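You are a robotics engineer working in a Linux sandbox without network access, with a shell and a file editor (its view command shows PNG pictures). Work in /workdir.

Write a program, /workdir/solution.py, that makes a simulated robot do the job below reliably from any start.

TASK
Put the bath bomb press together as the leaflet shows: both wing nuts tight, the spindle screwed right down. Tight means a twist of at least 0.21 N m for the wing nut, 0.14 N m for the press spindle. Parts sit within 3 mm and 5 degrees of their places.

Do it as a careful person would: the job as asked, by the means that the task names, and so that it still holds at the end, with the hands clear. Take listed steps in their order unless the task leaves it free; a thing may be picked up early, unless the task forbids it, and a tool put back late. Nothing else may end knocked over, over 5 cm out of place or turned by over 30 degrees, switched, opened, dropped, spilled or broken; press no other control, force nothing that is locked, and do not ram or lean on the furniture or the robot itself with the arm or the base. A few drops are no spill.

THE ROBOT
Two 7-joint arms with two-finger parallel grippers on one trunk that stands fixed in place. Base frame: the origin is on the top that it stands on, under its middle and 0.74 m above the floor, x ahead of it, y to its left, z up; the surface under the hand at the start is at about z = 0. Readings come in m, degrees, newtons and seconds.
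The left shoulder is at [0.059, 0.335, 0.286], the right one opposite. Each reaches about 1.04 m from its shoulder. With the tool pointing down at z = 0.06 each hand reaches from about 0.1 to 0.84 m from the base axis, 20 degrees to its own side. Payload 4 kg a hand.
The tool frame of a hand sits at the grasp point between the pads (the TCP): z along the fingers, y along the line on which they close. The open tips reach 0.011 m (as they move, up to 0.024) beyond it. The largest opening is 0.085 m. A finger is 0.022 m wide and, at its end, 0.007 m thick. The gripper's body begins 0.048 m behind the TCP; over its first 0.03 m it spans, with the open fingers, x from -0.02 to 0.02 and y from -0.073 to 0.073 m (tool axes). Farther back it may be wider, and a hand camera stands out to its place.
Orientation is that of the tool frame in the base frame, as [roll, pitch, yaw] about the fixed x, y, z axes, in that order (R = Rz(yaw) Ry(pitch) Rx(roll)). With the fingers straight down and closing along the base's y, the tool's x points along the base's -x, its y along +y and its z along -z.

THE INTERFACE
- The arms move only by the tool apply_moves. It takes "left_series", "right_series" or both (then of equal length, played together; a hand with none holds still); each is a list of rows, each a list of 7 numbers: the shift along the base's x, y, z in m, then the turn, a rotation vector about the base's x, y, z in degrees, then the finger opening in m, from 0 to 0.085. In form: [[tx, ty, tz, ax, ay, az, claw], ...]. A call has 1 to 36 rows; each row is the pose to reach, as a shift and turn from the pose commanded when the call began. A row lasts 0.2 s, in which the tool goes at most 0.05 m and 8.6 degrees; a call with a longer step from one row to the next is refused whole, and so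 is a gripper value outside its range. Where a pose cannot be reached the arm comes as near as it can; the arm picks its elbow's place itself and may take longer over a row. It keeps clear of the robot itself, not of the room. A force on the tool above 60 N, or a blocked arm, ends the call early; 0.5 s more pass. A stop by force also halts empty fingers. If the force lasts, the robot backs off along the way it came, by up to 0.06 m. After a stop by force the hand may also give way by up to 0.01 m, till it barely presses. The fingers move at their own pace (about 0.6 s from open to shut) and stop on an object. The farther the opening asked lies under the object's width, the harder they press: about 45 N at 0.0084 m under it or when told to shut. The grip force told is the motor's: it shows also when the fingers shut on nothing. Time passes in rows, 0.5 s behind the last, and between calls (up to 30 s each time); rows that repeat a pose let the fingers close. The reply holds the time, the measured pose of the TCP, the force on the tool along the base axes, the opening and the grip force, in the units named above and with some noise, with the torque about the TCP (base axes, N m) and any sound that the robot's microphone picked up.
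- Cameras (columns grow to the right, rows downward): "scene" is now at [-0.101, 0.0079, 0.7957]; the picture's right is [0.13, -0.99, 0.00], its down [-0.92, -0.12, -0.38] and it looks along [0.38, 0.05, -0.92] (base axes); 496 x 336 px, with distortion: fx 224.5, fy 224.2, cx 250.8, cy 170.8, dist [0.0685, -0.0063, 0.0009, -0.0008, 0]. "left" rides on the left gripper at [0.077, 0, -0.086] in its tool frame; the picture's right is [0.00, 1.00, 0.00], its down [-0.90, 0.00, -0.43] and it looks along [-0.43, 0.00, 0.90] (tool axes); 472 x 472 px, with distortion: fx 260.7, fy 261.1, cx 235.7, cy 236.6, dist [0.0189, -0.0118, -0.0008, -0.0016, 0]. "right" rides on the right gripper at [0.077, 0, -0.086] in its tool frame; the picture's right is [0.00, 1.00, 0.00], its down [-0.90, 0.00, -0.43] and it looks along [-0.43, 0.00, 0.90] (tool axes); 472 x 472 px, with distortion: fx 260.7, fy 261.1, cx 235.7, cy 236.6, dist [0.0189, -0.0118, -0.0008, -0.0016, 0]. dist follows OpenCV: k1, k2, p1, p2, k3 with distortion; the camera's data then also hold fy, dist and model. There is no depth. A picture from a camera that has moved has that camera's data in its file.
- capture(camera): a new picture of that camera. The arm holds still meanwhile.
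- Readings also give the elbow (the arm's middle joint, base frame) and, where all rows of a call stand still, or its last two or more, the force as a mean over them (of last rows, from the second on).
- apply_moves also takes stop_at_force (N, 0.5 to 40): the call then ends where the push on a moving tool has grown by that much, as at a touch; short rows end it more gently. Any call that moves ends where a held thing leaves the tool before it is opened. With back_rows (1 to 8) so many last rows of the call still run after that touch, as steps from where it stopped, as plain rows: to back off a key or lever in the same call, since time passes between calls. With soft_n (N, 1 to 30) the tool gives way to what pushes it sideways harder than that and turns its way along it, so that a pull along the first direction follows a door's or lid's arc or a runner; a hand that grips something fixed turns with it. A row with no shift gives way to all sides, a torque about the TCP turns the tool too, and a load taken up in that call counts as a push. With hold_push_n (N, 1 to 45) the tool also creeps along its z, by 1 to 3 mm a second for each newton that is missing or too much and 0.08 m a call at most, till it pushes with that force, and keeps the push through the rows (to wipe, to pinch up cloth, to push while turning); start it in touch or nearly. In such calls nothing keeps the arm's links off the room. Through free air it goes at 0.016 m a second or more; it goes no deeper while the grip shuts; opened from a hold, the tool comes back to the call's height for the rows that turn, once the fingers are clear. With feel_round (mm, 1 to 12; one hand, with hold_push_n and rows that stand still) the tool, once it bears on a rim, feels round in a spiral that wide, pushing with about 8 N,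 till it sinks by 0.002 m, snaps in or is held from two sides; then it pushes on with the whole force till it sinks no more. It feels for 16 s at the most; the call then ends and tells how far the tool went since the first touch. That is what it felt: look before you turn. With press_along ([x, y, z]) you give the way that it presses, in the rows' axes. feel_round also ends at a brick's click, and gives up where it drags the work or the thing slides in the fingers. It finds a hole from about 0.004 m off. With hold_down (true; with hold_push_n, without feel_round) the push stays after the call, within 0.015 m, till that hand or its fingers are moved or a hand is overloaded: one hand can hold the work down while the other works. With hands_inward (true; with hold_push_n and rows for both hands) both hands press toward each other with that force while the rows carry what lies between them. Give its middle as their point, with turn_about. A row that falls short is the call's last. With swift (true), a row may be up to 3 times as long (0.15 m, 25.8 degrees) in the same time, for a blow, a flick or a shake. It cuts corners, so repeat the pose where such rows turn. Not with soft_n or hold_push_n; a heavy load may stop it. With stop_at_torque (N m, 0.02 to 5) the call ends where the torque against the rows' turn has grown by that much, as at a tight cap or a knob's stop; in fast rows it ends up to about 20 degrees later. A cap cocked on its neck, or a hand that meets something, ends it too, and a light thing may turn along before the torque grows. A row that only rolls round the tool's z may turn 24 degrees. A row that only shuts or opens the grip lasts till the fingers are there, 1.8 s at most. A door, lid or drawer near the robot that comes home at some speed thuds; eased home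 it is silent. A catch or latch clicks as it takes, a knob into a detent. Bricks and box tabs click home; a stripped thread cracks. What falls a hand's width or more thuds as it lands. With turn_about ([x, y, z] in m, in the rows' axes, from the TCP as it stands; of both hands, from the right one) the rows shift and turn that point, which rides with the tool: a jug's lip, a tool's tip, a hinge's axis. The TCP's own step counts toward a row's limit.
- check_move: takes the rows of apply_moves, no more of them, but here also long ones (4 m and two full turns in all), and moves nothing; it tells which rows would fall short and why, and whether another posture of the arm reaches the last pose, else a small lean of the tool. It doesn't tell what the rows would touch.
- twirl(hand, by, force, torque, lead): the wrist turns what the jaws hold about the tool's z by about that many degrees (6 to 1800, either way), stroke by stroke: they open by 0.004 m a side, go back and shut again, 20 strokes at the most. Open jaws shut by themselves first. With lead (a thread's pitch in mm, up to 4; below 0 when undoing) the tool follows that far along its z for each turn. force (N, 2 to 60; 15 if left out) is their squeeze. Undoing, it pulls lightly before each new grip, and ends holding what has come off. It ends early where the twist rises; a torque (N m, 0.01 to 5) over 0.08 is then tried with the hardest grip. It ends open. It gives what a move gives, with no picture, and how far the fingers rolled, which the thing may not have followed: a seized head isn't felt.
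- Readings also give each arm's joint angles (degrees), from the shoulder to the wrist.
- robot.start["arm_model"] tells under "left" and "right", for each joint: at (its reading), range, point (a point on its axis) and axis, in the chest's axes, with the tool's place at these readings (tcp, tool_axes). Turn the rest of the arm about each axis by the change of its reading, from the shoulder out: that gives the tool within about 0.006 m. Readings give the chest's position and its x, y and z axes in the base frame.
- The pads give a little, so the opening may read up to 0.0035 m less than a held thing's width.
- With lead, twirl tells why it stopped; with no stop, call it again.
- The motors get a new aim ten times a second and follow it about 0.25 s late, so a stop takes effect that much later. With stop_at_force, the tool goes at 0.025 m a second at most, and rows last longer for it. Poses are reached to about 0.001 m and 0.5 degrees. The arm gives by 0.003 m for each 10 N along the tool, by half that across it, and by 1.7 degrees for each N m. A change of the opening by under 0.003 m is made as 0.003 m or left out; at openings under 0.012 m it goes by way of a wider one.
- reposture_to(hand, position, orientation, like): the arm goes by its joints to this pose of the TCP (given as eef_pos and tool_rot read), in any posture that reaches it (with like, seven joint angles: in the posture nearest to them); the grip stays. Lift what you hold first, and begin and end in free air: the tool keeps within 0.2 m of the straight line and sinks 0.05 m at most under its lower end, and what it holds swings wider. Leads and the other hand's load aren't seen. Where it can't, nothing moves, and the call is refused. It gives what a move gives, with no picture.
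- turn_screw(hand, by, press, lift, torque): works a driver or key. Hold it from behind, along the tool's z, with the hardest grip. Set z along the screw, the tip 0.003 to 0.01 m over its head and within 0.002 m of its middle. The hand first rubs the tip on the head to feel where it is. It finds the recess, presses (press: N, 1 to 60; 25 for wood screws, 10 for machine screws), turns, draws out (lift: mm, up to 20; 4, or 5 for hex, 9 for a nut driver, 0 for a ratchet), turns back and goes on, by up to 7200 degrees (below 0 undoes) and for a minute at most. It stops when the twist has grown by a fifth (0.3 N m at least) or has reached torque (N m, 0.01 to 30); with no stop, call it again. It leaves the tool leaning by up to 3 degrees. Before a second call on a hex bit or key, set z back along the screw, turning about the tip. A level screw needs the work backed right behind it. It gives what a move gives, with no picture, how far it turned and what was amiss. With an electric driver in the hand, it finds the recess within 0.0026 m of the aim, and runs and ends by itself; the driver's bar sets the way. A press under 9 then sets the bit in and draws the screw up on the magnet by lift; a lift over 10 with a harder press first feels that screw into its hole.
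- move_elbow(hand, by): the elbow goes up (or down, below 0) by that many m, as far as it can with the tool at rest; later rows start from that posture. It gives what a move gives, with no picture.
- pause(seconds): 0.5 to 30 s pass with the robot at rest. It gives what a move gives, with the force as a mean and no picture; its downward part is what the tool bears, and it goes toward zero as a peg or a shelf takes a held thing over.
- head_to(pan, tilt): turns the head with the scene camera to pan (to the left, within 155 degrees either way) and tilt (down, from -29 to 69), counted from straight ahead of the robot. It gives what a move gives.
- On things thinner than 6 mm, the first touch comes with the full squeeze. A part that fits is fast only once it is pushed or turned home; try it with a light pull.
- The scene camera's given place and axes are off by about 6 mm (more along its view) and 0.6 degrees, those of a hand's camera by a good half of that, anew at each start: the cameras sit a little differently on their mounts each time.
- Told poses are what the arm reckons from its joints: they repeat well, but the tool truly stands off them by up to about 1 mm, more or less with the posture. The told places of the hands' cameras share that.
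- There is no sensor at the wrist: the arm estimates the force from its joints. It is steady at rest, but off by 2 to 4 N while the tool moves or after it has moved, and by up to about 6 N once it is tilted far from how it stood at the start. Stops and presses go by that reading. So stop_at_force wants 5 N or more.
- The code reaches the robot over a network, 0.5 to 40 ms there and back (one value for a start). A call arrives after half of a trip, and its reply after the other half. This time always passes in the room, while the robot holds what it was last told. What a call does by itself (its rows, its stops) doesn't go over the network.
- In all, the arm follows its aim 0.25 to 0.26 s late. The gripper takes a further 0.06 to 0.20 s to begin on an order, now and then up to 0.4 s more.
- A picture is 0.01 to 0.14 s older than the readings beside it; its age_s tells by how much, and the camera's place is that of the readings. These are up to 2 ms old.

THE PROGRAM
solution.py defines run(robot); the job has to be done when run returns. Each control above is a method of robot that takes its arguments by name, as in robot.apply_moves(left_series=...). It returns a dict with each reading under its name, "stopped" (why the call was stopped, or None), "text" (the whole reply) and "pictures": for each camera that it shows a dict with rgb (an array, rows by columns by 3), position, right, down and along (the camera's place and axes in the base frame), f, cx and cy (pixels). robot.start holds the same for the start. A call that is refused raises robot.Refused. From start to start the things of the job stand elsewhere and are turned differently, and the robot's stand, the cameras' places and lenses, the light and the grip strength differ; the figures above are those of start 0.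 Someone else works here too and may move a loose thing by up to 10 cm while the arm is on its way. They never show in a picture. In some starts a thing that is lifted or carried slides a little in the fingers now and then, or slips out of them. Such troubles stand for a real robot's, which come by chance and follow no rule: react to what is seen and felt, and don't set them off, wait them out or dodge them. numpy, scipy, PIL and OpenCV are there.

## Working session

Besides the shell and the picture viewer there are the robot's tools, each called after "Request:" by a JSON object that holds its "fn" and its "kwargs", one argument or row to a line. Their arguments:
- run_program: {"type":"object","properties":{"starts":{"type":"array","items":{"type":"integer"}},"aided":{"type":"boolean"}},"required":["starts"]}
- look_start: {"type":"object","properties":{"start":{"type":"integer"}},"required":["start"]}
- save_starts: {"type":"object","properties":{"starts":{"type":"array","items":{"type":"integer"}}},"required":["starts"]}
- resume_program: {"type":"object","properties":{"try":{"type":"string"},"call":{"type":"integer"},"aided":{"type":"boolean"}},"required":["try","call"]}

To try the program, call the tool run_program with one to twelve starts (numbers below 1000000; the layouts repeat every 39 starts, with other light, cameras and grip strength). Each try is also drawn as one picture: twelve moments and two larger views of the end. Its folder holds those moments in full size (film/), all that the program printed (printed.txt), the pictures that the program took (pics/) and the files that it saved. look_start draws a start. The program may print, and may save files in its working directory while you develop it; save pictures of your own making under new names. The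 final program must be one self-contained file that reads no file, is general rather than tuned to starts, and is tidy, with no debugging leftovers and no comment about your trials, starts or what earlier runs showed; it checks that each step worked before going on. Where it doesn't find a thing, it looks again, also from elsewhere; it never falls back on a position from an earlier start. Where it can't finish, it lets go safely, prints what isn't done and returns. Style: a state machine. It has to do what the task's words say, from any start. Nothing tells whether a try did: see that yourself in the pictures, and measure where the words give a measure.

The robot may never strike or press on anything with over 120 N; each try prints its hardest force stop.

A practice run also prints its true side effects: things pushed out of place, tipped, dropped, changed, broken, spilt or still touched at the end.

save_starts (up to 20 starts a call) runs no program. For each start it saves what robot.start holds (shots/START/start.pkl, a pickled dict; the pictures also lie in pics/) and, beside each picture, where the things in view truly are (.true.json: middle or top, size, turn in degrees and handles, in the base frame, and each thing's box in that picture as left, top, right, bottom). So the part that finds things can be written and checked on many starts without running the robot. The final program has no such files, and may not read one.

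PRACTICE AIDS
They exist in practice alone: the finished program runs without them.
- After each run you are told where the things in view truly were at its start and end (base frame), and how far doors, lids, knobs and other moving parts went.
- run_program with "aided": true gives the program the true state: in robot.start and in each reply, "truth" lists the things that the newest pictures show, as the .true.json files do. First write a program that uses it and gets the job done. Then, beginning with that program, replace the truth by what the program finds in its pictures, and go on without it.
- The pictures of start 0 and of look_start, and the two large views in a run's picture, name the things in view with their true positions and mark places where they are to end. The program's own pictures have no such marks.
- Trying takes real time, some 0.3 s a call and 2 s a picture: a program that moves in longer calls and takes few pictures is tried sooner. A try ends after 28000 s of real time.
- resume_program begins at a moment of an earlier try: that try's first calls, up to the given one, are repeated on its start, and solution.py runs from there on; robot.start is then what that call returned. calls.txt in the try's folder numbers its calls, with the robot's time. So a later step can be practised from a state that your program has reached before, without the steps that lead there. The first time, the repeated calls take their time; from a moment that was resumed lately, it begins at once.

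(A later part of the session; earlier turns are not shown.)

```bash
cd /workdir && cat src/70_plans.py
```

```text
# ---------------------------------------------------------------- planning grasps

LEAST_GAP = 3.5
MOST_LEAN = 62.0
STANDOFF = 75.0
MEETING = (390, 0, 330)  # where one hand passes a nut to the other
WING_OPENING = 16.0
KEEP_OFF = [cylinder(70, 0, 360, 59, y) for y in (335, -335)]  # the robot lets no hand this near a shoulder
STROKE = 180  # how far a screw is turned from one grip to the next


class Site(typing.NamedTuple):
    """Where a part may be set down: poses in the frame of a thing, each with a cost."""
    anchor: Thing
    places: list
    costs: np.ndarray = 0.0
    depth: float = 0.0  # how far the part slides down into its place
    lean: float = MOST_LEAN  # how far the hand may lean there
    screwed: bool = False  # whether the hand has to turn the part there
    in_press: bool = False

    def least_costs(self, held):
        leans = np.degrees(np.arccos(np.clip(-np.array(self.places)[:, 2, :3] @ held[2, :3], -1, 1)))
        return self.costs + lean_cost(leans) + 100 * (leans > self.lean)


class Grasps(typing.NamedTuple):
    """Tool poses that take a part in the same way."""
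    cost: float
    width: float
    spare: float  # how far the tool may be raised
    pose: np.ndarray  # the part's
    tools: list


class Plan(typing.NamedTuple):
    cost: float
    arm: Arm
    grasps: Grasps
    tool: np.ndarray
    opening: float
    site: Site

    @property
    def held(self):
        return inverse(self.tool) @ self.grasps.pose


def backed(tool, distance):
    return tool @ pose(-Z * distance)


def lean_of(tool):
    return 180 - tilt_of(tool)


def lean_cost(lean):
    return lean / 6 + (lean / 30) ** 2


def set_on(shape, spot, lie):
    """The pose in which a shape, turned as lie, rests on a level spot with its middle over it."""
    return spot @ shifted(lie, -np.r_[carry(lie, shape.middle)[:2], carry(lie, shape.skin)[:, 2].min()])


def spins(p, step):
    return [p @ spun(Z * spin) for spin in np.arange(0, 360, step)]


def crowding(arm, tools, opening, solids):
    """A cost for how tight it is for the hand and the joints at the poses, the last the deepest."""
    solids, gap = solids + KEEP_OFF, 18.0
    slack = arm.slack(tools, solids)
    if slack < 0:
        return math.inf
    for tool in (shifted(tools[-1], 10 * Z), *tools[:-1]):
        gap = hand_gap(tool, opening, solids, gap)
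        if gap < LEAST_GAP:
            return math.inf
    if hand_gap(tools[-1], opening, solids, LEAST_GAP) < LEAST_GAP - 0.1:
        return math.inf
    return ((18 - gap) / 6) ** 2 + (max(0.0, 25 - slack) / 14) ** 2


def berths(arm, held, width, site, solids, indifference=0.0):
    """The cost and index of each place of a site at which the hand has room, the cheapest first."""
    places = [site.anchor.pose @ place for place in site.places]
    tools, now = [place @ inverse(held) for place in places], arm.pose
    queue = [(cost + (3 - np.trace(tool[:3, :3] @ now[:3, :3].T)) / 7, index, False)
             for index, (cost, tool) in enumerate(zip(site.least_costs(held), tools))]
    heapq.heapify(queue)
    while queue:
        cost, index, checked = heapq.heappop(queue)
        if checked:
            yield cost + indifference, index
            continue
        tool = tools[index]
        above = shifted(tool, Z * (site.depth + 45))
        way = [above, shifted(tool, Z * (site.depth / 2 + 10)), backed(tool, 35), tool]
        if site.screwed:
            way = [*(about(places[index][:3, 3], -Z * by) @ tool for by in range(STROKE + 10, 0, -30)), above, tool]
        cost += crowding(arm, way, width + 10, solids) if lean_of(tool) < site.lean + 25 else math.inf
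        if cost < math.inf:
            heapq.heappush(queue, (cost - indifference, index, True))


def pick_poses(part, p, grip, pitch):
    """Tool poses that take a part at pose p from above or from a slant, with level fingers if it lies."""
    lying = 45 < tilt_of(p) < 135
    for yaw in (0, 180) if lying and not part.kind.period else grip.yaws:
        tool = p @ grip.tool(yaw, pitch)
        if abs(tool[2, 1]) < 0.45:
            if lying:
                level = swing_onto(tool[:3, 1], unit(tool[:3, 1] * [1, 1, 0]))
                lower = abs(tool[2, 1]) * grip.width / 2
                tool = shifted(about(carry(p, Z * grip.height), turn_of(level)) @ tool, -Z * lower)
            if lean_of(tool) < MOST_LEAN:
                yield tool


def pinches(tips, across, width):
    """The two upright tool poses whose fingertips close on a point along a direction."""
    yaw = math.degrees(math.atan2(across[1], across[0]))
    return [backed(pose(tips, pointing_down(yaw + side)), tip_reach(width)) for side in (90, -90)]


def is_lying_nut(name, p):
    return name == "wing nut" and tilt_of(p) > 45


def true_grasps(part):
    """Grasps that leave a part's fitting faces free."""
    poses = [part.pose]
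    if part.kind.flips and tilt_of(part.pose) > 60:
        poses.append(part.pose @ about(part.shape.middle, X * 180))
    for p, (rank, grip), pitch in itertools.product(poses, enumerate(part.kind.grips), np.arange(-172.5, 181, 7.5)):
        tools = list(pick_poses(part, p, grip, pitch))
        if tools:
            yield Grasps(2 * rank + lean_cost(min(map(lean_of, tools))), grip.width, grip.spare, p, tools)


def hub_grasps(part):
    """Grasps on the two faces of a lying nut's hub, over its wings; best so that one wing is left free."""
    level = part.pose @ spun(Z * 180 * (part.pose[2, 1] < 0))
    for offset, pitch in itertools.product((7, -7, 3.5, -3.5, 0), (0, 9, -9, 18, -18)):
        tips = level @ pose(Z * HUB / 2, turn(Z * pitch)) @ pose((offset, 2, 0), turn(X * 90))
        tool = backed(tips, tip_reach(HUB))
        if lean_of(tool) < MOST_LEAN:
            yield Grasps(12 * (abs(offset) < 7) + abs(pitch) / 4, HUB, 1.5, part.pose, [tool, tool @ spun(Z * 180)])


def meeting(giver):
    """The pose of the hand that takes a nut over from the given one."""
    return pose(MEETING, turn(X * 20 * giver.outward) @ pointing_down(0))


def wing_hold(giver, held):
    """A tool pose, in the frame of a nut held by its hub, on the faces of the free wing; or None."""
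    hand = [solid.at(inverse(held)) for solid in finger_solids(HUB) + BODY_SOLIDS]
    tips = pose((7, 0, 14.5), turn(Y * 35)) @ pose(X * 11, pointing_down(0))
    for side, spin in itertools.product((0, 180), repeat=2):
        hold = spun(Z * side) @ backed(tips, tip_reach(WING_THICKNESS)) @ spun(Z * spin)
        offer = meeting(giver) @ inverse(held @ hold)
        if offer[1, 2] * giver.outward < 0 and hand_gap(hold, WING_OPENING, hand) > 2.5:
            return hold
    return None


def rough_grasps(part):
    """Grasps from above across any two facing sides of a part, good for moving it as it lies."""
    for yaw, offset in itertools.product(range(0, 180, 15), range(-30, 31, 5)):
        frame = pose(part.middle, pointing_down(yaw)) @ pose(X * offset)
        points = carry(inverse(frame) @ part.pose, part.shape.skin)
        points = points[np.abs(points[:, 0]) < 11.5]
        if len(points) < len(part.shape.skin) / 12:
            continue
        low, high = points[:, 1].min(), points[:, 1].max()
        a, b = points[points[:, 1] < low + 1.2], points[points[:, 1] > high - 1.2]
        askew = np.maximum(np.maximum(a.min(0) - b.max(0), b.min(0) - a.max(0)), 0)[::2].max() / (high - low)
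        on_edge = min(a[:, 0].max(), b[:, 0].max(), -a[:, 0].min(), -b[:, 0].min()) < -8
        if 8 < high - low < 66 and askew < 0.3 and not on_edge:
            tips = max(a[:, 2].min(), b[:, 2].min()) + 10
            for lean in (0, 12, -12):
                tool = backed(frame @ pose((0, (low + high) / 2, tips), turn(Y * lean)), tip_reach(high - low))
                yield Grasps(abs(offset) / 6 + 15 * askew + lean_cost(abs(lean)), high - low, 8, part.pose,
                             [tool, tool @ spun(Z * 180)])


def best_pick(arm, shape, grasps, solids):
    """Of tool poses round a part, the one with the most room: its cost, itself and the opening."""
    best, own = (math.inf, None, None), shape.at(grasps.pose)
    for tool in sorted(grasps.tools, key=lambda tool: apart(tool, arm.pose)[1]):
        least, raised = apart(tool, arm.pose)[1] / 400, 0.0
        if least >= best[0] or arm.slack([tool]) < 0:
            continue
        while raised <= grasps.spare:
            lack = LEAST_GAP - min(hand_gap(shifted(tool, Z * raised), grasps.width, solids, LEAST_GAP),
                                   hand_gap(shifted(tool, Z * raised), grasps.width + 5.5, own, LEAST_GAP + 1) - 0.6)
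            if lack < 0.05:
                break
            raised += max(lack, 0.2)
        else:
            continue
        tool = shifted(tool, Z * raised)
        way = [shifted(tool, 60 * Z), backed(tool, STANDOFF), backed(tool, 40), tool]
        for extra, room in ((0.0, 16), (1.5, 9), (4.0, 5.5)):
            cost = least + extra + 6 * raised / grasps.spare
            if cost < best[0]:
                cost += crowding(arm, way, grasps.width + room, solids)
                best = min(best, (cost, tool, grasps.width + room), key=lambda b: b[0])
    return best


def plan_grasp(arms, part, choices, site, solids):
    """The cheapest of the grasps that also lets the part be set down at the site; or None."""
    options = []
    for grasps in choices:
        at_site = min(site.least_costs(inverse(tool) @ grasps.pose).min() for tool in grasps.tools[:3])
        for arm in arms if at_site < 100 else ():
            far = max(0.0, np.linalg.norm((grasps.pose[:3, 3] - arm.chain.shoulder)[:2]) - 400) / 80
            options.append((grasps.cost + far, at_site, arm, grasps))
    best = Plan(math.inf, *[None] * 5)
    for least, at_site, arm, grasps in sorted(options, key=lambda option: option[0] + option[1]):
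        if least + at_site + 2 >= best.cost:
            break
        cost, tool, opening = best_pick(arm, part.shape, grasps, solids)
        if least + cost + at_site + 1 < best.cost:
            cost += next(berths(arm, inverse(tool) @ grasps.pose, grasps.width, site, solids, 2.0), [math.inf])[0]
            best = min(best, Plan(least + cost, arm, grasps, tool, opening, site), key=lambda plan: plan.cost)
    return best if best.cost < 100 else None


def plan_push(arms, part, solids):
    """An arm and two poses between which its shut fingers shove a part to where it has more room; or None."""
    skin, options = carry(part.pose, part.shape.skin), []
    upright = [solid for solid in solids if solid.bounds[5] > skin[:, 2].min() + 2.5]
    for yaw, length in itertools.product(range(0, 360, 20), (25, 45)):
        way = turn(Z * yaw) @ X
        gaps = [clearance(skin + way * length * share, upright) for share in (0, 0.3, 0.6, 1)]
        if min(gaps[1:]) >= min(gaps[0], 2) and gaps[-1] > 8:
            options.append((length / 5 - gaps[-1], yaw, length, way))
    for _, yaw, length, way in sorted(options, key=lambda option: option[0]):
        ahead, aside = (skin - part.middle) @ way, (skin - part.middle) @ cross(Z, way)
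        for height in np.arange(skin[:, 2].min() + 2, skin[:, 2].max() - 3):
            touched = (np.abs(aside) < 9) & (skin[:, 2] > height + 2)
            if not touched.any():
                break
            tips = part.middle * [1, 1, 0] + Z * height + way * (ahead[touched].min() - 7.5)
            for arm, spin, lean in itertools.product(arms, (90, -90), (0, 15, -15)):
                tool = backed(pose(tips, pointing_down(yaw + spin) @ turn(Y * lean)), tip_reach(0) + abs(lean) / 5)
                start, end = shifted(tool, -way * 5), shifted(tool, way * length)
                way_in = [shifted(start, 70 * Z), start]
                if (min(hand_gap(p, 0, solids) for p in (start, tool, end)) >= LEAST_GAP + 1
                        and crowding(arm, way_in, 0, solids + part.solids) < math.inf and arm.slack([start, end]) >= 0):
                    return arm, start, end
    return None


def plan_drag(arms, scene):
    """If the base stands too near the robot for a hand to turn over its posts: an arm and two poses
    between which it draws the base clear by its pin. Otherwise None."""
    base, solids = scene.base.pose, scene.solids(scene.base)
    posts, skin = carry(base, [(x, 0, BAR_TOP) for x in POSTS]), carry(base, BASE.skin)
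    nut = KINDS["wing nut"]
    held = inverse(nut.grips[0].tool(0, 0))
    if all(any(next(berths(arm, held, 34, press_site(scene, nut, x), solids), None) for arm in arms) for x in POSTS):
        return None
    shifts = [shift for length in (15, 25, 33, 40) for shift in circle(length, 0, 24)
              if min(clearance(skin + shift * share, scene.standing(scene.base)) for share in (0.5, 1)) > 2]
    shifts.sort(key=lambda shift: np.linalg.norm(shift) / 20 - clearance(posts + shift, TRUNK, 125))
    holds = [tool for across in circle(1, 0, 24)[:12] for tool in pinches(carry(base, Z * 23), across, 8)]
    for shift in shifts[:8]:
        options = [(crowding(arm, [backed(start, 100), start], 30, solids + scene.base.solids)
                    + crowding(arm, [shifted(start, shift)], 30, solids), arm, start) for arm in arms for start in holds]
        cost, arm, start = min(options, key=lambda option: option[0])
        if cost < math.inf:
            return arm, start, shifted(start, shift)
    return None


def in_sight(arm, tool, point, solids):
    eye = carry(tool, arm.mount[:3, 3])
    return clearance(np.linspace(eye, point + 30 * unit(eye - point), 20), solids, 8) > 5


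def lookouts(arm, point, solids):
    """Poses from which the hand's camera sees a point, each from another side."""
    options, sights = [], []
    for yaw, lean, distance in itertools.product(range(0, 360, 30), (0, 20, -20, 40, -40), (85, 125, 180)):
        tool = backed(pose(point, pointing_down(yaw) @ turn(Y * lean)), distance)
        options.append((distance / 30 + abs(lean) / 15, tool))

    def serves(tool):
        sight = unit(carry(tool, arm.mount[:3, 3]) - point)
        return (all(sight @ other < 0.87 for other in sights) and arm.slack([tool], solids) > 3
                and hand_gap(tool, FULL_OPENING, solids) > 20 and in_sight(arm, tool, point, solids))

    while True:
        options.sort(key=lambda option: option[0] + arm.effort(arm.pose, option[1]) / 90)
        tool = next((tool for _, tool in options if serves(tool)), None)
        if tool is None:
            return
        sights.append(unit(carry(tool, arm.mount[:3, 3]) - point))
        yield tool


def vantage(arm, tool, point, opening, solids, load=None):
    """A pose from which the camera sees a point from another side than it does from the given one."""
    for lift, swing in itertools.product((0, 40, 90, 150), (65, -65, 40, -40, 100, -100)):
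        p = shifted(about(point, Z * swing) @ tool, Z * lift)
        if (arm.slack([p, tool], solids) >= 0 and hand_gap(p, opening, solids) >= 18
                and in_sight(arm, p, point, solids) and (load is None or clearance(carry(p, load), solids) > 10)):
            return p
    return shifted(tool, 70 * Z)


def free_spots(scene, part, near, arm):
    """Places on the table or a board, with room round them and in easy reach."""
    boards = [board.solids[0] for board in (scene.bar_board, scene.die_board) if board.pose is not None]
    across = [thing.middle[1] for thing in (scene.bar_board, scene.base, scene.die_board) if thing.pose is not None]
    xs, ys = np.arange(160, 540, 20), np.arange(min(across) - 170, max(across) + 140, 20)
    grid, need = np.stack(np.meshgrid(xs, ys, [0.0]), -1).reshape(-1, 3), part.shape.radius + 14
    for board in boards:
        grid[(np.abs(board.local(grid)) < board.half - need)[:, :2].all(1), 2] = BOARD_TOP
    solids = [*scene.standing(part), scene.wall]
    room = np.min([np.where(solid.bounds[5] > grid[:, 2] + 4, solid.distance(grid + 4 * Z), 70) for solid in solids], 0)
    reach = np.linalg.norm((grid - arm.chain.shoulder)[:, :2], axis=1)
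    merit = np.minimum(room, 70) - np.linalg.norm(grid - near, axis=1) / 8 - np.maximum(320 - reach, 0)
    merit[(room < need) | (reach < 285) | (reach > 600)] = -math.inf
    spots = []
    while len(spots) < 3 and merit.max() > -math.inf:
        spots.append(grid[merit.argmax()])
        merit[np.linalg.norm(grid - spots[-1], axis=1) < 80] = -math.inf
    return spots


# ---------------------------------------------------------------- where parts are set down

def press_site(scene, kind, x):
    """A part's place in the press; for a screw, where its thread starts."""
    height = kind.thread.start if kind.thread else kind.seat + kind.drop
    site = Site(scene.base, spins(pose((x, 0, height)), kind.period or 20), depth=kind.entry - height, in_press=True)
    if kind.thread:
        return site._replace(places=spins(pose((x, 0, height)), 15), lean=4, screwed=True)
    return site


def thread_site(part):
    """For a part that is on its thread already: where the strokes may begin, its present turn lying within them."""
    return Site(part, [spun(Z * spin) for spin in range(0, STROKE - 15, 15)], lean=8, screwed=True, in_press=True)


def block_site(scene):
    """The spindle's block, in which a lying spindle is stood up, to be taken anew from above."""
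    return Site(scene.bar_board, spins(pose((*BLOCK, BLOCK_TOP - 32)), 20), depth=32)


def table_site(scene, part, p, spots, righting=False):
    """Where a part at pose p is laid clear: as it lies, or righted. A nut is laid flat; what is upside down,
    on its side."""
    lies = [] if righting else [(pose(axes=p[:3, :3]), 8 if tilt_of(p) < 35 else 30)]
    if is_lying_nut(part.name, p):
        lies = [(lie, 0) for lie in spins(spun(X * 87), 180)]
    elif tilt_of(p) > 120:
        lies += [(lie, 0) for lie in spins(spun(X * 90), 30)]
    elif part.name != "spindle":
        lies.append((pose(), 0))
    ways = [(set_on(part.shape, turned, lie), cost + np.linalg.norm(spot - p[:3, 3]) / 60)
            for spot in spots for turned in spins(pose(spot), 30) for lie, cost in lies]
    return Site(scene.table, [place for place, _ in ways], np.array([cost for _, cost in ways])) if ways else None
```

```bash
cd /workdir && cat src/60_scene.py src/40_things.py
```

```text
# ---------------------------------------------------------------- what stands where

TABLE = box((-1000, 2000), (-1500, 1500), (-100, 0))
TRUNK = [cylinder(48, 0, 110), cylinder(35, 110, 900), cylinder(52, 0, 340, 59, 335), cylinder(52, 0, 340, 59, -335)]
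WORKSPACE = ((60, -600), (680, 700))

# How far a fit may stray from its start: three shifts, three turns.
FLAT = (6, 6, 0.05, 0.05, 0.05, 4)
LOOSE = (5, 5, 4, 8, 8, 10)

# How many pixels a fit looks round, pass by pass, in far and in close views.
FAR = (4, 3, 2, 1.5)
CLOSE = (8, 5, 3.5, 2.5, 1.5, 1.5)


class Thing:
    def __init__(self, name, shape, p=None):
        self.name, self.shape, self.pose = name, shape, p

    @property
    def solids(self):
        return [] if self.pose is None else self.shape.at(self.pose)

    @property
    def middle(self):
        return carry(self.pose, self.shape.middle)


class Part(Thing):
    def __init__(self, name):
        super().__init__(name, KINDS[name].shape)
        self.kind, self.in_press = KINDS[name], False

    def squared(self, p):
        """Of the poses that look like p, the most upright; a round part's y comes to lie level."""
        if self.kind.flips and p[2, 2] < 0:
            p = p @ about(self.shape.middle, X * 180)
        if self.kind.period == 0 and tilt_of(p) > 0.1:
            p = p @ spun(Z * math.degrees(math.atan2(p[2, 1], p[2, 0])))
        return p

    def come_to_rest(self, p):
        """The part's pose once it is let go at p: from a slant it rocks upright."""
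        p = self.squared(p)
        if tilt_of(p) > 35:
            return p
        return pose((*p[:2, 3], carry(p, self.shape.skin)[:, 2].min()), swing_onto(p[:3, 2], Z) @ p[:3, :3])


def best_of(judged):
    return max(judged, key=lambda j: j[0], default=(0.0, None))


class Scene:
    def __init__(self):
        self.table = Thing("table", None, pose())
        self.base, self.leaflet = Thing("base", BASE), Thing("leaflet", LEAFLET)
        self.bar_board, self.die_board = Thing("bar board", BAR_BOARD), Thing("die board", DIE_BOARD)
        self.parts = [Part(name) for name, _ in STEPS]

    def part(self, name):
        return next(part for part in self.parts if part.name == name)

    @property
    def wall(self):
        """The leaflet stands at the back of the table; the arms keep out of the room behind it."""
        return box((540 if self.leaflet.pose is None else self.leaflet.middle[0] + 45, 2000), (-1500, 1500), (0, 1500))

    def standing(self, without=None):
        things = [self.base, self.leaflet, self.bar_board, self.die_board, *self.parts]
        return [*TRUNK, *(s for thing in things if thing is not without for s in thing.solids)]

    def solids(self, without=None):
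        return [TABLE, self.wall, *self.standing(without)]

    def floors(self):
        """The level boxes on which a loose part may rest."""
        bar = self.part("cross bar")
        return [TABLE, *self.base.solids[:1], *self.bar_board.solids[:3], *self.die_board.solids[:1],
                *bar.solids[:bar.in_press]]

    def screens(self, thing, point=None, reach=240.0):
        """The solids near a thing that may hide it."""
        return [s for s in self.standing(thing) if s.distance(thing.middle if point is None else point) < reach]

    def put_base(self, p):
        """Sets the base's pose; what sits in the press goes with it."""
        for part in self.parts:
            if part.in_press:
                part.pose = p @ inverse(self.base.pose) @ part.pose
        self.base.pose = p

    def taken(self, part):
        """The room that the other loose parts fill."""
        return [Solid(s.frame, s.half, s.is_round)
                for other in self.parts if other is not part and not other.in_press for s in other.solids]

    def plausible(self, part, p):
        """From 1 down to 0 for a loose part at a pose where it would float or stand in something else."""
        skin = carry(p, part.shape.skin)
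        grounds = [TABLE, *(s for thing in (self.base, self.bar_board, self.die_board) for s in thing.solids[:1])]
        pressed = [Solid(s.frame, s.half, s.is_round) for other in self.parts if other.in_press for s in other.solids]
        room = clearance(carry(p, part.shape.middle)[None], self.taken(part) + pressed)
        value = ramp(clearance(skin, grounds), -9, -4) * (room > 2)
        if self.bar_board.pose is not None and self.die_board.pose is not None:
            value *= 0.3 + 0.7 * ramp(clearance(skin, [TABLE, *self.standing(part)], 8), 6, 2.5)
        return value

    def judge(self, thing, start, views, spread, reaches=FAR, axes=None):
        """Fits a thing; gives how well the views bear it out, and its pose."""
        others = self.screens(thing, carry(start, thing.shape.middle))
        found = fit(thing.shape, start, views, spread, reaches, others, axes)
        merit = found.support * thing.shape.colour_match(found.pose, views, others)
        if isinstance(thing, Part) and not thing.in_press:
            merit *= self.plausible(thing, found.pose)
        return merit, found.pose

    def best(self, thing, guesses, views, spread, reaches=FAR):
        return best_of(self.judge(thing, guess, views, spread, reaches) for guess in guesses)

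    def find_fixture(self, thing, search, poses, taken, least):
        merit, p = self.best(thing, search.guesses(thing.shape, poses, 4, taken), search.views, FLAT)
        return p if merit > least else None

    def find_base(self, search):
        p = self.find_fixture(self.base, search, rests(BASE, [(0, 0)], [0], 180), self.leaflet.solids, 0.2)
        if p is not None:
            turned = self.base.pose is not None and p[:3, 0] @ self.base.pose[:3, 0] < 0
            self.put_base(p @ spun(Z * 180 * turned))
        return p is not None

    def find_part(self, part, search, hunches=(), reaches=FAR, enough=0.22):
        """The merit and pose of the best match for a part, tried in its usual ways of lying first."""
        kind, taken = part.kind, [*TRUNK, *self.leaflet.solids, *self.taken(part)]
        best = self.best(part, hunches, search.views, LOOSE, reaches)
        upper = [PLATE_TOP, *([kind.seat, kind.thread.start] if kind.thread and self.part("cross bar").in_press else [])]
        for ways, floors in ((kind.usual, kind.floors), (kind.fallen, (0.0, BOARD_TOP)), (kind.usual + kind.fallen, upper)):
            guesses = [guess for way in ways for guess in search.guesses(
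                kind.shape, rests(kind.shape, [way], floors, kind.period), 3, taken)]
            best = best_of([best, self.best(part, guesses, search.views, LOOSE, reaches)])
            if best[0] > enough:
                break
        return best

    def find_near(self, part, views):
        """The merit and pose of a part in close views, at or round its last place."""
        at, screens = part.middle[:2], [*TRUNK, *self.base.solids, *self.leaflet.solids]
        best = self.judge(part, part.pose, views, LOOSE, CLOSE)
        for reach, enough in ((12, 0.5), (130, 0.3)):
            if best[0] < enough:
                search = Search(views, at - reach, at + reach, screens)
                best = best_of([best, self.find_part(part, search, reaches=CLOSE, enough=0.3)])
        if best[0] < 0.55:
            jolts = np.random.default_rng(0).normal(size=(16, 2, 3))
            starts = [shifted(about(carry(best[1], part.shape.middle), spin * 300 / part.shape.radius) @ best[1], 3 * shift)
                      for shift, spin in jolts]
            best = best_of([best, self.best(part, starts, views, LOOSE, CLOSE[1:])])
        found = part.squared(self.rested(part, self.levelled(part, *best, views)))
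        if part.shape is SPRING and tilt_of(found) > 60:
            found = SPRING.overlaid(found, views)
        return best[0], found

    def levelled(self, part, merit, p, views):
        """A pose that stands or lies exactly level, if the views bear that out about as well as p."""
        tilt = 90 * round(tilt_of(p) / 90)
        if abs(tilt - tilt_of(p)) > 400 / (np.abs(part.shape.skin[:, :2]).max() + 15):
            return p
        hinge = unit(cross(Z, p[:3, 2] + 1e-6 * X))
        start = about(carry(p, part.shape.middle), hinge * (tilt - tilt_of(p))) @ p
        spread = (5, 5, 4, 0.05, 8 if tilt == 90 else 0.05, 10)
        level = self.judge(part, start, views, spread, (3, 2, 1.5), np.stack([hinge, cross(Z, hinge), Z], 1))
        return level[1] if level[0] > 0.85 * merit else p

    def rested(self, part, p):
        """Pictures tell a height less well than the floor on which a part rests does."""
        gap = height_over(carry(p, part.shape.skin), self.floors())
        low, high = {"spring": (-13, 13), "spindle": (0, 0)}.get(part.name, (-7, 2.5))
        return shifted(p, -Z * gap) if low < gap < high else p

    @staticmethod
    def adopt(part, merit, p):
        part.pose = part.squared(p) if merit > 0.13 else None

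    def find_springs(self, springs, search):
        """Looks on the pegs first, which also tells which way round their board lies."""
        boards = [] if self.die_board.pose is None else [self.die_board.pose @ spun(Z * yaw) for yaw in (0, 180)]
        pegs = [board @ pose((*at, BOARD_TOP)) for board in boards for at in SPRING_PEGS]
        for spring in springs:
            self.adopt(spring, *self.find_part(spring, search, pegs + self.seats(spring)))
        feet = [spring.pose[:3, 3] for spring in springs if spring.pose is not None]
        self.die_board.pose = min(boards, default=None, key=lambda p: sum(
            clearance(foot[None], DIE_BOARD.at(p)[1:]) for foot in feet) - p[0, 1])

    def seats(self, part):
        """If a part is the next to go into the press, the poses in which it may be there already."""
        kind, (name, x) = part.kind, STEPS[sum(other.in_press for other in self.parts)]
        if name != part.name or self.base.pose is None:
            return []
        ways = itertools.product((kind.seat + 1, kind.thread.start - 1), range(0, kind.period, 20)) if kind.thread else [(kind.seat, 0)]
        return [self.base.pose @ pose((x, 0, z), turn(Z * yaw)) for z, yaw in ways]

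    def read(self, views, held=None):
        """Finds everything that is not in the press or the hand, the surest things first."""
        if self.leaflet.pose is None:
            facing = [spun(Z * yaw) for yaw in range(-120, -59, 2)]
            self.leaflet.pose = self.find_fixture(
                self.leaflet, Search(views, (380, -300), (680, 420), TRUNK), facing, [], 0.1)
        search = Search(views, *WORKSPACE, TRUNK + self.leaflet.solids)
        self.find_base(search)
        loose = [part for part in self.parts if not part.in_press and part is not held]
        boards = (self.bar_board, self.die_board)
        before = [(thing.name, thing.pose) for thing in (*loose, *boards) if thing.pose is not None]
        for thing in (*loose, *boards):
            thing.pose = None
        for name in ("cross bar", "platen", "sleeve", "spindle", "riser ring", "upper die", "lower die", "wing nut"):
            for part in loose:
                if part.name == name:
                    self.adopt(part, *self.find_part(part, search, [p for was, p in before if was == name] + self.seats(part)))
        for board, period in zip(boards, (360, 180)):
            found = self.find_fixture(board, search, rests(board.shape, [(0, 0)], [0], period), self.bar_board.solids, 0.15)
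            board.pose = dict(before).get(board.name) if found is None else found
        self.find_springs([part for part in loose if part.name == "spring"], search)
# ---------------------------------------------------------------- the things of the job

def drum(radius, low, high, x=0.0, y=0.0, spacing=3.0):
    """The edges of a cylinder."""
    return np.concatenate([rim(radius, low, x, y, spacing), rim(radius, high, x, y, spacing),
                           flanks(radius, low, high, x, y, spacing)])


def patch(xs, ys, z):
    return [(x, y, z) for x in xs for y in ys]


POSTS = (-70.0, 70.0)
PLATE_TOP, PIN_TOP, SHOULDER, BAR_TOP, STUD_TOP = 16.0, 43.0, 142.0, 156.0, 169.0
BOARD_TOP, RAIL_TOP, BLOCK_TOP, PEG_TOP = 8.0, 20.0, 42.0, 36.0
BLOCK, SPRING_PEGS, NUT_PEGS = (65.0, 63.0), ((0.0, 45.0), (-75.0, 45.0)), ((-85.0, 63.0), (-20.0, 63.0))

BASE = Shape(
    [box((-95, 95), (-55, 55), (0, PLATE_TOP - 1)), cylinder(4, PLATE_TOP, PIN_TOP),
     *(cylinder(6, PLATE_TOP, SHOULDER, x) for x in POSTS),
     *(cylinder(3, SHOULDER, STUD_TOP, x) for x in POSTS)],
    [oblong(95, 55, PLATE_TOP - 1), flanks(4, 19, 39, spacing=2),
     *(flanks(5.9, 20, 139, x, spacing=5) for x in POSTS), *(rim(5.6, SHOULDER - 0.2, x) for x in POSTS),
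     *(flanks(2.9, 146, 166, x, spacing=1.5) for x in POSTS)],
    "teal", patch((-85, -40, 40, 85), (-44, -20, 20, 44), PLATE_TOP))

BOARD_MARKS = patch((-110, -55, 0, 55, 110), (-80, 0, 80), BOARD_TOP)
DIE_BOARD = Shape(
    [box((-120, 120), (-90, 90), (0, BOARD_TOP)), *(cylinder(5, BOARD_TOP, PEG_TOP, *at) for at in SPRING_PEGS)],
    [oblong(120, 90, BOARD_TOP, spacing=8)], "wood", BOARD_MARKS)
BAR_BOARD = Shape(
    [box((-120, 120), (-90, 90), (0, BOARD_TOP)),
     *(box((x - 5, x + 5), (-87, 32), (BOARD_TOP, RAIL_TOP)) for x in (-45, 45)),
     *(cylinder(2.5, BOARD_TOP, 17, *at) for at in NUT_PEGS),
     box((BLOCK[0] - 18, BLOCK[0] + 18), (BLOCK[1] - 18, BLOCK[1] + 18), (BOARD_TOP, BLOCK_TOP))],
    [oblong(120, 90, BOARD_TOP, spacing=10), oblong(18, 18, BLOCK_TOP, *BLOCK, spacing=3),
     rim(6.8, BLOCK_TOP, *BLOCK, spacing=1.5)], "wood", BOARD_MARKS)

BLOCK_FACE = Shape(BAR_BOARD.solids[-1:], [oblong(18, 18, BLOCK_TOP, *BLOCK, spacing=2), rim(6.8, BLOCK_TOP, *BLOCK, 1.2)],
                   "wood", patch((BLOCK[0] - 12, BLOCK[0] + 12), (BLOCK[1] - 12, BLOCK[1] + 12), BLOCK_TOP))

SHEET = pose((0, -97, 0), turn(X * 60.5))
LEAFLET = Shape(
    [box((-210, 210), (0, 303), (-6, 0)).at(SHEET), box((-210, 210), (45, 97), (0, 250))],
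    [stroke(carry(SHEET, corners), 8) for corners in (
        [(-210, 100, 0), (-210, 3, 0), (210, 3, 0), (210, 100, 0)],
        [(106, 25, 0), (198, 25, 0), (198, 77, 0), (106, 77, 0), (106, 25, 0)])],
    "teal", carry(SHEET, patch((115, 135, 170, 190), (32, 70), 0) + patch((-168, -135, -68, -35, 28, 72), (30,), 0)
                  + patch((-170, -70, 30, 130), (120,), 0)))

RING = Shape([cylinder(29, 0, 14, bore=5.2)], [drum(28.6, 0, 14), rim(5.4, 14, spacing=1.5)],
             "dark", np.r_[circle(14, 13, 5), circle(24, 13, 10)])
LOWER_DIE = Shape([cylinder(24, 0, 38)], [rim(23.8, 0), flanks(23.9, 0, 37), rim(22, 38, spacing=1.5), rim(24, 37.3)],
                  "steel", np.r_[circle(9, 38, 4), circle(19, 38, 8)])
SLEEVE = Shape([cylinder(28, 0, 62, bore=25)], [drum(27.9, 0, 62), rim(25.3, 62), rim(25.3, 0)],
               "yellow", np.r_[circle(26, 31, 10), circle(26, 54, 10)])
UPPER_DIE = Shape([cylinder(24, 0, 29), cylinder(9, 29, 48)],
                  [drum(23.9, 0, 29), rim(8.8, 47.5, spacing=1.3), flanks(9, 31, 46, spacing=1.3)],
                  "steel", np.r_[circle(4, 48, 3), circle(17, 29, 8)])
SPRING = Coil([cylinder(9.7, 0, 102, bore=7.5)],
              [flanks(9.4, 2, 100, spacing=2.5), rim(9.6, 1.2, spacing=2), rim(9.6, 100.8, spacing=1.5)],
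              "wire", [(6 * math.cos(z), 6 * math.sin(z), z) for z in range(1, 102, 4)])
PLATEN = Shape([box((-85, 85), (-20, 20), (0, 8))],
               [oblong(85, 19.9, 8), oblong(85, 19.9, 0, spacing=10), *(rim(6.65, 8, x, spacing=1.5) for x in POSTS)],
               "steel", patch((-55, -28, 0, 28, 55), (-12, 12), 8))
CROSS_BAR = Shape([box((-85, 85), (-15, 15), (0, 14)), cylinder(12, 14, 18)],
                  [oblong(85, 14.9, 14), oblong(85, 14.9, 0, spacing=10), rim(12, 17.8, spacing=2),
                   rim(6.25, 18, spacing=1.5), *(rim(3.4, 14, x, spacing=1.1) for x in POSTS)],
                  "teal", patch((-80, -55, -40, -25, 25, 40, 55, 80), (-7, 7), 11))

HUB, WING_THICKNESS = 9.4, 2.6
WING = [(7, 2.7), (11.5, 5), (14.5, 8), (16.3, 11.5), (16.6, 14.5), (16, 17.5), (14.3, 19.3), (12, 19.6),
        (9.7, 18.3), (8.2, 14.7), (6.3, 9.5)]
WING_NUT = Shape(
    [cylinder(7, 0, HUB),
     *(box((-3.6, 3.6), (-1.5, 1.5), (-7.5, 7.5)).at(pose((side * 11.4, 0, 11.7), turn(Y * side * 18)))
       for side in (-1, 1))],
    [drum(7, 0, HUB, spacing=1.5), rim(3, HUB),
     *(stroke([(side * x, y, z) for x, z in WING], 1.8) for side in (-1, 1) for y in (-1.3, 1.3))],
    "brass", [(side * x, 0, z) for x, z in ((3, 3), (4, 7), (10, 7), (12, 11), (13, 16)) for side in (-1, 1)])

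LOBES = circle(19, 0, 6)[:, :2]
STAR = [(21.3 + 2.7 * math.cos(6 * a)) * np.array([math.cos(a), math.sin(a)]) for a in np.radians(range(0, 361, 6))]
SPINDLE = Shape(
    [cylinder(5.8, 0, 60), cylinder(10, 32, 37), cylinder(18.4, 60, 76), *(cylinder(4.6, 60, 76, *at) for at in LOBES)],
    [flanks(5.6, 4, 31, spacing=2), rim(4, 0), drum(10, 32, 37), flanks(6, 38, 59, spacing=2),
     *(stroke([(*at, z) for at in STAR]) for z in (60.3, 75.7)), *(flanks(5, 61, 75, *at) for at in LOBES)],
    "dark", np.r_[circle(8, 70, 3), circle(17, 69, 6)])
```

```bash
cd /workdir && cat src/20_hand.py && cat dev/devtools.py dev/auto.py dev/build.py dev/ed.py dev/tplan.py dev/runlib.py
```

```text
# ---------------------------------------------------------------- the robot's shape and reach

FULL_OPENING = 85.0


def tip_reach(opening):
    """How far the fingertips stand beyond the TCP."""
    return math.sqrt(57.0 ** 2 - (opening / 2 - 6) ** 2) - 32.8


def finger_solids(opening):
    inner, tip = opening / 2, tip_reach(opening)
    spans = [((-11, 11), (inner, inner + 7.5), (tip - 38, tip)),
             ((-9, 9), (inner + 7, inner + 14), (tip - 40, tip - 7)),
             ((-20, 20), (max(inner, 5), inner + 31), (tip - 55, tip - 37)),
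             ((-20, 20), (8, 62 + opening / 7), (-92, tip - 52))]
    return [box(xs, side * np.array(ys), zs) for xs, ys, zs in spans for side in (-1, 1)]


BODY_SOLIDS = [box((-20, 20), (-22, 22), (-60, -48)), box((-30, 30), (-43, 43), (-102, -58)),
               cylinder(39, -150, -100), box((62, 99), (-15, 15), (-116, -79)), box((36, 66), (-8, 8), (-124, -100)),
               box((36, 80), (-48, 48), (-162, -133)), box((-59, -36), (-19, 19), (-119, -80)),
               cylinder(46, -350, -150)]


@functools.lru_cache(maxsize=None)
def hand_skin(opening):
    """Groups of points that stand for the hand in the tool frame, each with the mm to add to its gaps.

    The pads, which are placed exactly, get a bonus; the wrist is given by its axis.
    """
    fingers = finger_solids(opening)
    return ((np.concatenate([s.skin(4.5) for s in fingers[:4]]), 3.1),
            (np.concatenate([s.skin(10) for s in fingers[4:] + BODY_SOLIDS[:2]]), 0.0),
            (np.concatenate([s.skin(12) for s in BODY_SOLIDS[2:-1]] + [circle(46, -150, 20)]), 0.0),
            (np.linspace((0, 0, -175), (0, 0, -325), 8), -46.0))


def hand_gap(tool, opening, solids, limit=25.0):
    """How near the hand comes to the solids, up to a limit."""
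    for points, bonus in hand_skin(round(opening)):
        limit = clearance(carry(tool, points), solids, limit - bonus) + bonus
    return limit


def euler_zyz(r):
    """Angles about z, y and z, of the two sets the one whose last is nearer to 0."""
    first, last = math.atan2(r[1, 2], r[0, 2]), math.atan2(r[2, 1], -r[2, 0])
    angles = np.degrees([first, math.acos(np.clip(r[2, 2], -1, 1)), last])
    return angles if abs(angles[2]) <= 90 else wrap(angles * [1, -1, 1] + [180, 0, 180])


class Chain:
    """An arm's kinematics: three joints at the shoulder, an elbow, three at the wrist."""

    def __init__(self, model, chest):
        self.points, self.axes = [], []
        moved = chest
        for point, axis, angle in zip(model["point"], model["axis"], model["at"]):
            point, axis = 1000 * np.array(point), unit(np.array(axis))
            self.points.append(carry(moved, point))
            self.axes.append(moved[:3, :3] @ axis)
            moved = moved @ pose(point) @ spun(-angle * axis) @ pose(-point)
        self.stretched = moved @ pose(1000 * np.array(model["tcp"]), np.array(model["tool_axes"]).T)
        self.limits = np.array(model["range"], float)
        self.signs = np.sign(np.sum(self.axes, axis=1))
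        self.shoulder = np.array([*self.points[0][:2], self.points[1][2]])
        self.upper = self.points[3][2] - self.points[1][2]
        self.fore = self.points[5][2] - self.points[3][2]
        self.hand = self.stretched[2, 3] - self.points[5][2]

    def tool(self, joints):
        moves = [about(point, axis * angle) for point, axis, angle in zip(self.points, self.axes, joints)]
        return functools.reduce(np.matmul, [*moves, self.stretched])

    def solve(self, tool):
        """Joint angles and the forearm's ends, with the elbow at its top; None if out of reach."""
        wrist = tool[:3, 3] - self.hand * tool[:3, 2]
        span = np.linalg.norm(wrist - self.shoulder)
        along = (wrist - self.shoulder) / span
        foot = (self.upper ** 2 - self.fore ** 2 + span ** 2) / (2 * span)
        if foot >= self.upper:
            return None
        elbow = self.shoulder + along * foot + unit(Z - along * along[2]) * math.sqrt(self.upper ** 2 - foot ** 2)
        upper, fore = unit(elbow - self.shoulder), unit(wrist - elbow)
        hinge = unit(cross(upper, fore))
        at_shoulder = np.stack([cross(hinge, upper), hinge, upper], 1)
        at_elbow = np.stack([cross(hinge, fore), hinge, fore], 1)
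        at_wrist = at_elbow.T @ tool[:3, :3] @ self.stretched[:3, :3].T
        bend = math.degrees(math.acos(np.clip(upper @ fore, -1, 1)))
        joints = np.r_[euler_zyz(at_shoulder), bend, -euler_zyz(at_wrist.T)[::-1]]
        return joints * self.signs, elbow, wrist

    def slack(self, joints):
        """Degrees left to the nearest end of a joint's range, to a straight elbow or to a wrist that flips over."""
        room = np.minimum(joints - self.limits[:, 0], self.limits[:, 1] - joints)
        return min(*room[:6], room[6] / 2, joints[3] - 20, 135 - abs(joints[4]), joints[5] - 8)
import pickle, time, os, sys, traceback
np.set_printoptions(precision=2,suppress=True,linewidth=200)
_print=print
def print(*a,**k):
    if not os.path.exists('log.pkl'): return _print(*a,**k)
    with open('dev.txt','a') as f: _print(*a,file=f)
NAMES={'base':'press base','leaflet':'leaflet','bar board':'bar and nut board','die board':'die and spring board','riser ring':'riser ring','lower die':'lower die','sleeve':'mould sleeve','upper die':'upper die','spring':'return spring','platen':'press platen','cross bar':'cross bar','wing nut':'wing nut','spindle':'press spindle'}
class Recorder:
    """dev only: streams every reply to log.pkl"""
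    def __init__(s, robot, n=0):
        s.robot=robot; s.Refused=robot.Refused; s.n=n; s.start=robot.start; s.f=open('log.pkl','wb'); s.truth=robot.start.get('truth'); s.pics=[]
        pickle.dump(('start',{},s.start,n),s.f)
    def __getattr__(s,name):
        def f(**kw):
            s.n+=1
            try: r=getattr(s.robot,name)(**kw)
            except s.Refused as e: r=str(e); print('    REFUSED',name,r[:200])
            pickle.dump((name,kw,r,s.n),s.f); s.f.flush()
            if isinstance(r,str): raise s.Refused(r)
            if name=='capture': s.truth=r.get('truth'); s.pics.append(s.n)
            elif name=='check_move':
                if 'short' in r['text']: print('    CHECK',s.n,r['text'][r['text'].find('(row'):][:130].replace('(1 is at the shoulder)',''))
            elif r.get('stopped') and 'as much as was asked' not in r['stopped']: print('    stop',s.n,str(r['stopped'])[:140])
            if 'sound' in r and r['sound']: print('    SOUND',s.n,r['sound'])
            if name=='reposture_to': print('    DETOUR')
            return r
        return f
VERBOSE_OFF=False
def find(truth,name): return [t for t in truth or [] if t['name']==name]
def devdraw(view,items,size=300,others=()):
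    im=np.clip(view.rgb[:,:,::-1]*175,0,255).astype(np.uint8)
    pts=[view.project(sh.outline(p,view,others)[0]) for sh,p in items]
    a=np.concatenate(pts+[view.project(items[0][1][:3,3])[None]]); c=(a.min(0)+a.max(0))/2; crop=int(np.clip((a.max(0)-a.min(0)).max()*1.25,70,472))
    x0,y0=np.clip(c-crop/2,0,view.size-crop).astype(int); S=size/crop
    im=cv2.resize(im[y0:y0+crop,x0:x0+crop],(size,size),interpolation=cv2.INTER_CUBIC)
    for k,q in enumerate(pts):
        for u in q: cv2.circle(im,tuple(np.round(((u-[x0,y0]+.5)*S-.5)*8).astype(int)),6,[(0,0,255),(0,255,0)][k%2],-1,cv2.LINE_AA,3)
    return im
class DevJob(Job):
    def enter(self,state):
        r=self.rig.robot; name=state.__name__
        print(f"[{r.n} t={self.rig.readings['time_s']:.0f} cpu={time.process_time():.0f}] {self.step} {name} {self.part.name if self.part else ''}",flush=True)
        self.checkpoint(name)
        if getattr(self,'until',None)==(self.step,name): return None
        nxt=state()
        if name=='survey':
            sc=self.scene
            print('   ',[(t.name[:6],None if t.pose is None else (*t.middle.round().astype(int).tolist(),round(tilt_of(t.pose)))) for t in [sc.leaflet,sc.base,sc.bar_board,sc.die_board,*sc.parts]])
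        if name=='locate' and self.plan and nxt==self.approach:
            p=self.plan; print(f'    plan {p.arm.side} cost {p.cost:.1f} w {p.grasps.width:.0f} lean {lean_of(p.tool):.0f} yaw {lean_and_yaw(p.tool)[1]:.0f} to {p.site.anchor.name} {p.site.in_press}')
        return nxt
    def checkpoint(self,name):
        r=self.rig.robot; self.rig.robot=None; rd=self.rig.readings; self.rig.readings={k:v for k,v in rd.items() if k!='pictures'}
        class P(pickle.Pickler):
            def persistent_id(s,o):
                if isinstance(o,(Shape,Kind)):
                    for k,v in globals().items():
                        if v is o: return k
                    for k,v in KINDS.items():
                        if v is o: return 'KINDS[%r]'%k
                if isinstance(o,type) and o.__module__==Job.__module__: return o.__name__
        os.makedirs('cp',exist_ok=True)
        try:
            with open(f'cp/{r.n:04d}_{self.step}_{name}.pkl','wb') as f: P(f).dump((name,self.__dict__))
        finally: self.rig.robot=r; self.rig.readings=rd
    def note(self,what,*w):
        if len(w)==4 and isinstance(w[3],list) and isinstance(w[3][0],View):
            merit,a,b,views=w; sh={'base':BASE,'block':BLOCK_FACE,'guide':what=='guide' and self.scene.part(self.part.kind.guide).shape}.get(what) or self.part.shape
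            d=carry(b,sh.middle)-carry(a,sh.middle); o=f'    {what} {merit:.2f} moved {d} turned {turn_of(b[:3,:3]@a[:3,:3].T)}'
            if what=='held':
                T=find(self.rig.robot.truth,NAMES[self.part.name]); m=carry(self.arm.pose@b,sh.middle)
                if T: u=min(T,key=lambda u:np.linalg.norm(m-1000*np.array(u['centre']))); o+=f' | vs truth {m-1000*np.array(u["centre"])} tilt {tilt_of(self.arm.pose@b):.1f}/{u["tilt"]}'
            if what=='seen':
                T=find(self.rig.robot.truth,NAMES[self.part.name])
                if T: u=min(T,key=lambda u:np.linalg.norm(carry(b,sh.middle)-1000*np.array(u['centre']))); o+=f' | vs truth {carry(b,sh.middle)-1000*np.array(u["centre"])} tilt {tilt_of(b):.1f}/{u["tilt"]}'
            print(o)
            os.makedirs('fits',exist_ok=True); others=[] if what=='held' else [s for s in self.scene.standing({'base':self.scene.base,'block':self.scene.bar_board,'guide':what=='guide' and self.scene.part(self.part.kind.guide)}.get(what) or self.part)]
            cv2.imwrite(f'fits/{self.rig.robot.n:04d}_{what}.jpg',np.hstack([devdraw(v,[(sh,b)],others=others) for v in views]))
        else: print('   ',what,*[round(x,2) if isinstance(x,float) else x for x in w])
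def load_checkpoint(path):
    class U(pickle.Unpickler):
        def persistent_load(s,k): return eval(k,globals())
    return U(open(path,'rb')).load()
def dev_job(robot,cls=None,resume=None):
    cls=cls or DevJob
    if not resume: job=cls(Recorder(robot)); return job,job.survey
    name,d=load_checkpoint(resume); job=cls.__new__(cls); job.__dict__.update(d)
    job.rig.robot=Recorder(robot,int(os.path.basename(resume)[:4]))
    if 'left_eef_pos' in robot.start: job.rig.readings=robot.start
    return job,getattr(job,name)
def dev_loop(job,state):
    while state:
        job.states+=1
        if job.states>getattr(job,'most',MOST_STATES) and job.held is None: state=job.finish
        try: state=job.enter(state)
        except Setback as e: print('    SETBACK',e); job.trouble=str(e); state=job.recover if state!=job.finish else None
def run(robot):
    job,state=dev_job(robot); job.most=45; dev_loop(job,state)
def run(robot):
    import glob
    path=None
    if robot.start['time_s']>0:
        for f in sorted(glob.glob('/workdir/runs/*/dev.txt')):
            for l in open(f):
                w=l.replace('[','').replace(']','').split()
                if l.startswith("[") and "t=" in l and abs(float(w[1][2:])-robot.start['time_s'])<3:
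                    p=f'{os.path.dirname(f)}/cp/{int(w[0]):04d}_{w[3]}_{w[4]}.pkl'
                    if os.path.exists(p) and path is None:
                        r=load_checkpoint(p)[1]['rig'].readings
                        if all(np.allclose(r[k],robot.start[k],atol=.0006) for k in('left_eef_pos','right_eef_pos')): path=p
        print('resuming',path); assert path
    job,state=dev_job(robot,resume=path); job.most=45; dev_loop(job,state)
import sys,glob
parts=[open(f).read() for f in sorted(glob.glob('/workdir/src/*.py'))]
src='\n\n'.join(parts)
if len(sys.argv)>1:
    src+='\n\n'+open('/workdir/dev/devtools.py').read()
    for f in sys.argv[1:]:
        src+='\n\n'+(open(f).read() if f.endswith('.py') else f)
open('/workdir/solution.py','w').write(src)
def sub(path,old,new):
    s=open(path).read(); assert s.count(old)==1,(path,old[:50],s.count(old)); open(path,'w').write(s.replace(old,new))
def between(path,a,b,new):
    s=open(path).read(); i=s.index(a); j=s.index(b,i) if b else len(s); open(path,'w').write(s[:i]+new+s[j:])
J,P,K,S,A,V,T,G,H=['/workdir/src/'+f+'.py' for f in('80_job','70_plans','45_parts','60_scene','50_arm','30_vision','40_things','10_geometry','20_hand')]
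# offline: plan every step of every layout from the true poses
exec(open('/workdir/dev/load.py').read())
class Fake:
    Refused=Exception
    def __init__(s,k): s.start=pickle.load(open(f'/workdir/shots/{k}/start.pkl','rb'))
SIGN=int(os.environ.get('SIGN',1))
def true_job(k):
    job=Job(Fake(k)); sc=job.scene; th=[]
    for f in glob.glob(f'/workdir/shots/{k}/pics/*.true.json'):
        for t in json.load(open(f))['things']:
            if not any(t['name']==u['name'] and np.allclose(t['centre'],u['centre'],atol=.003) for u in th): th.append(t)
    for a in job.rig.arms: a.mount=MOUNT0
    for x in [sc.base,sc.leaflet,sc.bar_board,sc.die_board,*sc.parts]:
        T=find(th,NAMES[x.name])
        if not T: continue
        t=T[0]; th.remove(t); R=turn(Z*t['yaw'])@turn(X*t['tilt']*SIGN)
        p=pose(1000*np.array(t['centre'])-R@x.shape.middle,R)
        if x.name=='wing nut' and t['tilt']>60:
            best=None
            for roll in (0,8,-8,15,-15,19,-19):
                q=p@spun(Z*roll); g=height_over(carry(q,x.shape.skin),sc.floors())
                if best is None or (best[0]<-1.2 and g>best[0]): best=(g,q)
            p=shifted(best[1],-Z*best[0])
        else:
            low=carry(p,x.shape.skin)[:,2].min(); p[2,3]+=(8 if t['foot_top_z'][0]>.0015 and t['foot_top_z'][0]<.01 else max(0,round(1000*t['foot_top_z'][0])))-low
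        x.pose=x.squared(p) if isinstance(x,Part) else p
    return job
def play(job,steps):
    o=''; job.room_made=True; d=plan_drag(job.rig.arms,job.scene)
    if d: sh=(d[2]-d[1])[:3,3]; o+=f' drag {d[0].side} {sh.round()}'; job.scene.base.pose=shifted(job.scene.base.pose,sh)
    for job.step in steps:
        try: job.choose()
        except Setback: o+=' ?'; job.part=next(p for p in job.scene.parts if p.name==STEPS[job.step][0] and not p.in_press)
        for rep in range(5 if job.part.pose is not None else 0):
            p=job.plan_onward(job.part) or job.plan_aside()
            if p and not is_lying_nut(job.part.name,job.part.pose): p=job.with_way_onward(p)
            if p is None:
                q=plan_push(job.rig.arms,job.part,job.scene.solids(job.part)); o+=f' {job.part.name[:4]}:'+('push' if q else 'NONE')
                if not q: break
                job.part.pose=shifted(job.part.pose,.85*(q[2]-q[1])[:3,3]); continue
            i=next(berths(p.arm,p.held,p.grasps.width,p.site,job.scene.solids(job.part)))[1]; place=p.site.anchor.pose@p.site.places[i]
            if p.cost>12 or lean_of(p.tool)>20 or not p.site.in_press: o+=f' {job.part.name[:4]}:{p.arm.side[0]}{p.cost:.0f}/w{p.grasps.width:.0f}/{lean_of(p.tool):.0f}>{lean_of(place@inverse(p.held)):.0f}'+('' if p.site.in_press else p.site.anchor.name[:3])
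            if p.site.in_press: break
            if is_lying_nut(job.part.name,job.part.pose):
                g=p.arm; t=job.rig.other(g); hold=wing_hold(g,p.held); sol=job.scene.solids(job.part); site=table_site(job.scene,job.part,pose(MEETING),job.spots(np.array(MEETING),[t]))
                if hold is None or site is None: o+=f' H(NONE {hold is None} {site is None})'
                else:
                    tool=meeting(g)@inverse(p.held@hold); hand=[s.at(tool) for s in finger_solids(HUB)+BODY_SOLIDS]
                    site=job.with_way_onward(Plan(0,t,Grasps(0,WING_THICKNESS,0,pose(),[hold]),hold,16,site)).site
                    if os.environ.get('V'): _print(g.side,g.chain.solve(tool)[0].round(),t.chain.solve(meeting(g))[0].round())
                    c,i=next(berths(t,inverse(hold),WING_THICKNESS,site,sol),(-1,0)); place=site.places[i]
                    o+=f' H(sl{g.slack([tool],sol):.0f}/{t.slack([backed(meeting(g),50),meeting(g)],sol+hand):.0f} gap{hand_gap(tool,HUB,sol,99):.0f}/{hand_gap(meeting(g),16,hand):.0f} c{c:.0f} z{place[2,3]:.0f})'
            job.part.pose=job.part.come_to_rest(place)
        kind=job.part.kind; job.part.pose=job.seat; job.part.in_press=True
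    return o
if __name__=='__main__':
  for k in map(int,sys.argv[1:]):
    job=true_job(k); t0=time.time(); _print(f'{k}:',play(job,range(len(STEPS))),f'{time.time()-t0:.0f}s',flush=True)
# dev: views of a finished run, by call number, with the job's checkpoints
exec(open('/workdir/dev/load.py').read())
class Run:
    def __init__(s,name):
        s.d=f'/workdir/runs/{name}'; s.S={x['i']:x for x in shots(s.d+'/log.pkl')}
        s.cps=sorted(glob.glob(s.d+'/cp/*.pkl')); s.last=s.job(s.cps[-1])
    def job(s,path):
        name,st=load_checkpoint(path if '/' in path else s.d+'/cp/'+path); job=Job.__new__(Job); job.__dict__.update(st); return job
    def states(s,step=None,name=None):
        for p in s.cps:
            n,st,nm=os.path.basename(p)[:-4].split('_')[:3]
            if (step is None or int(st) in np.atleast_1d(step)) and name in (None,nm): yield int(n),int(st),nm,p
    def view(s,i):
        x=s.S[i]; return s.last.rig.arms[x['side']=='right'].view((x['pic'],x['tool'],x['width']))
    def shots_of(s,n):
        nxt=min([m for m,_,_,_ in s.states() if m>n],default=9999); return [i for i in s.S if n<i<=nxt]
    def true(s,i,name,near):
        T=find(s.S[i]['truth'],NAMES[name]); 
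        return min(T,key=lambda t:np.linalg.norm(1000*np.array(t['centre'])-near)) if T else None
```

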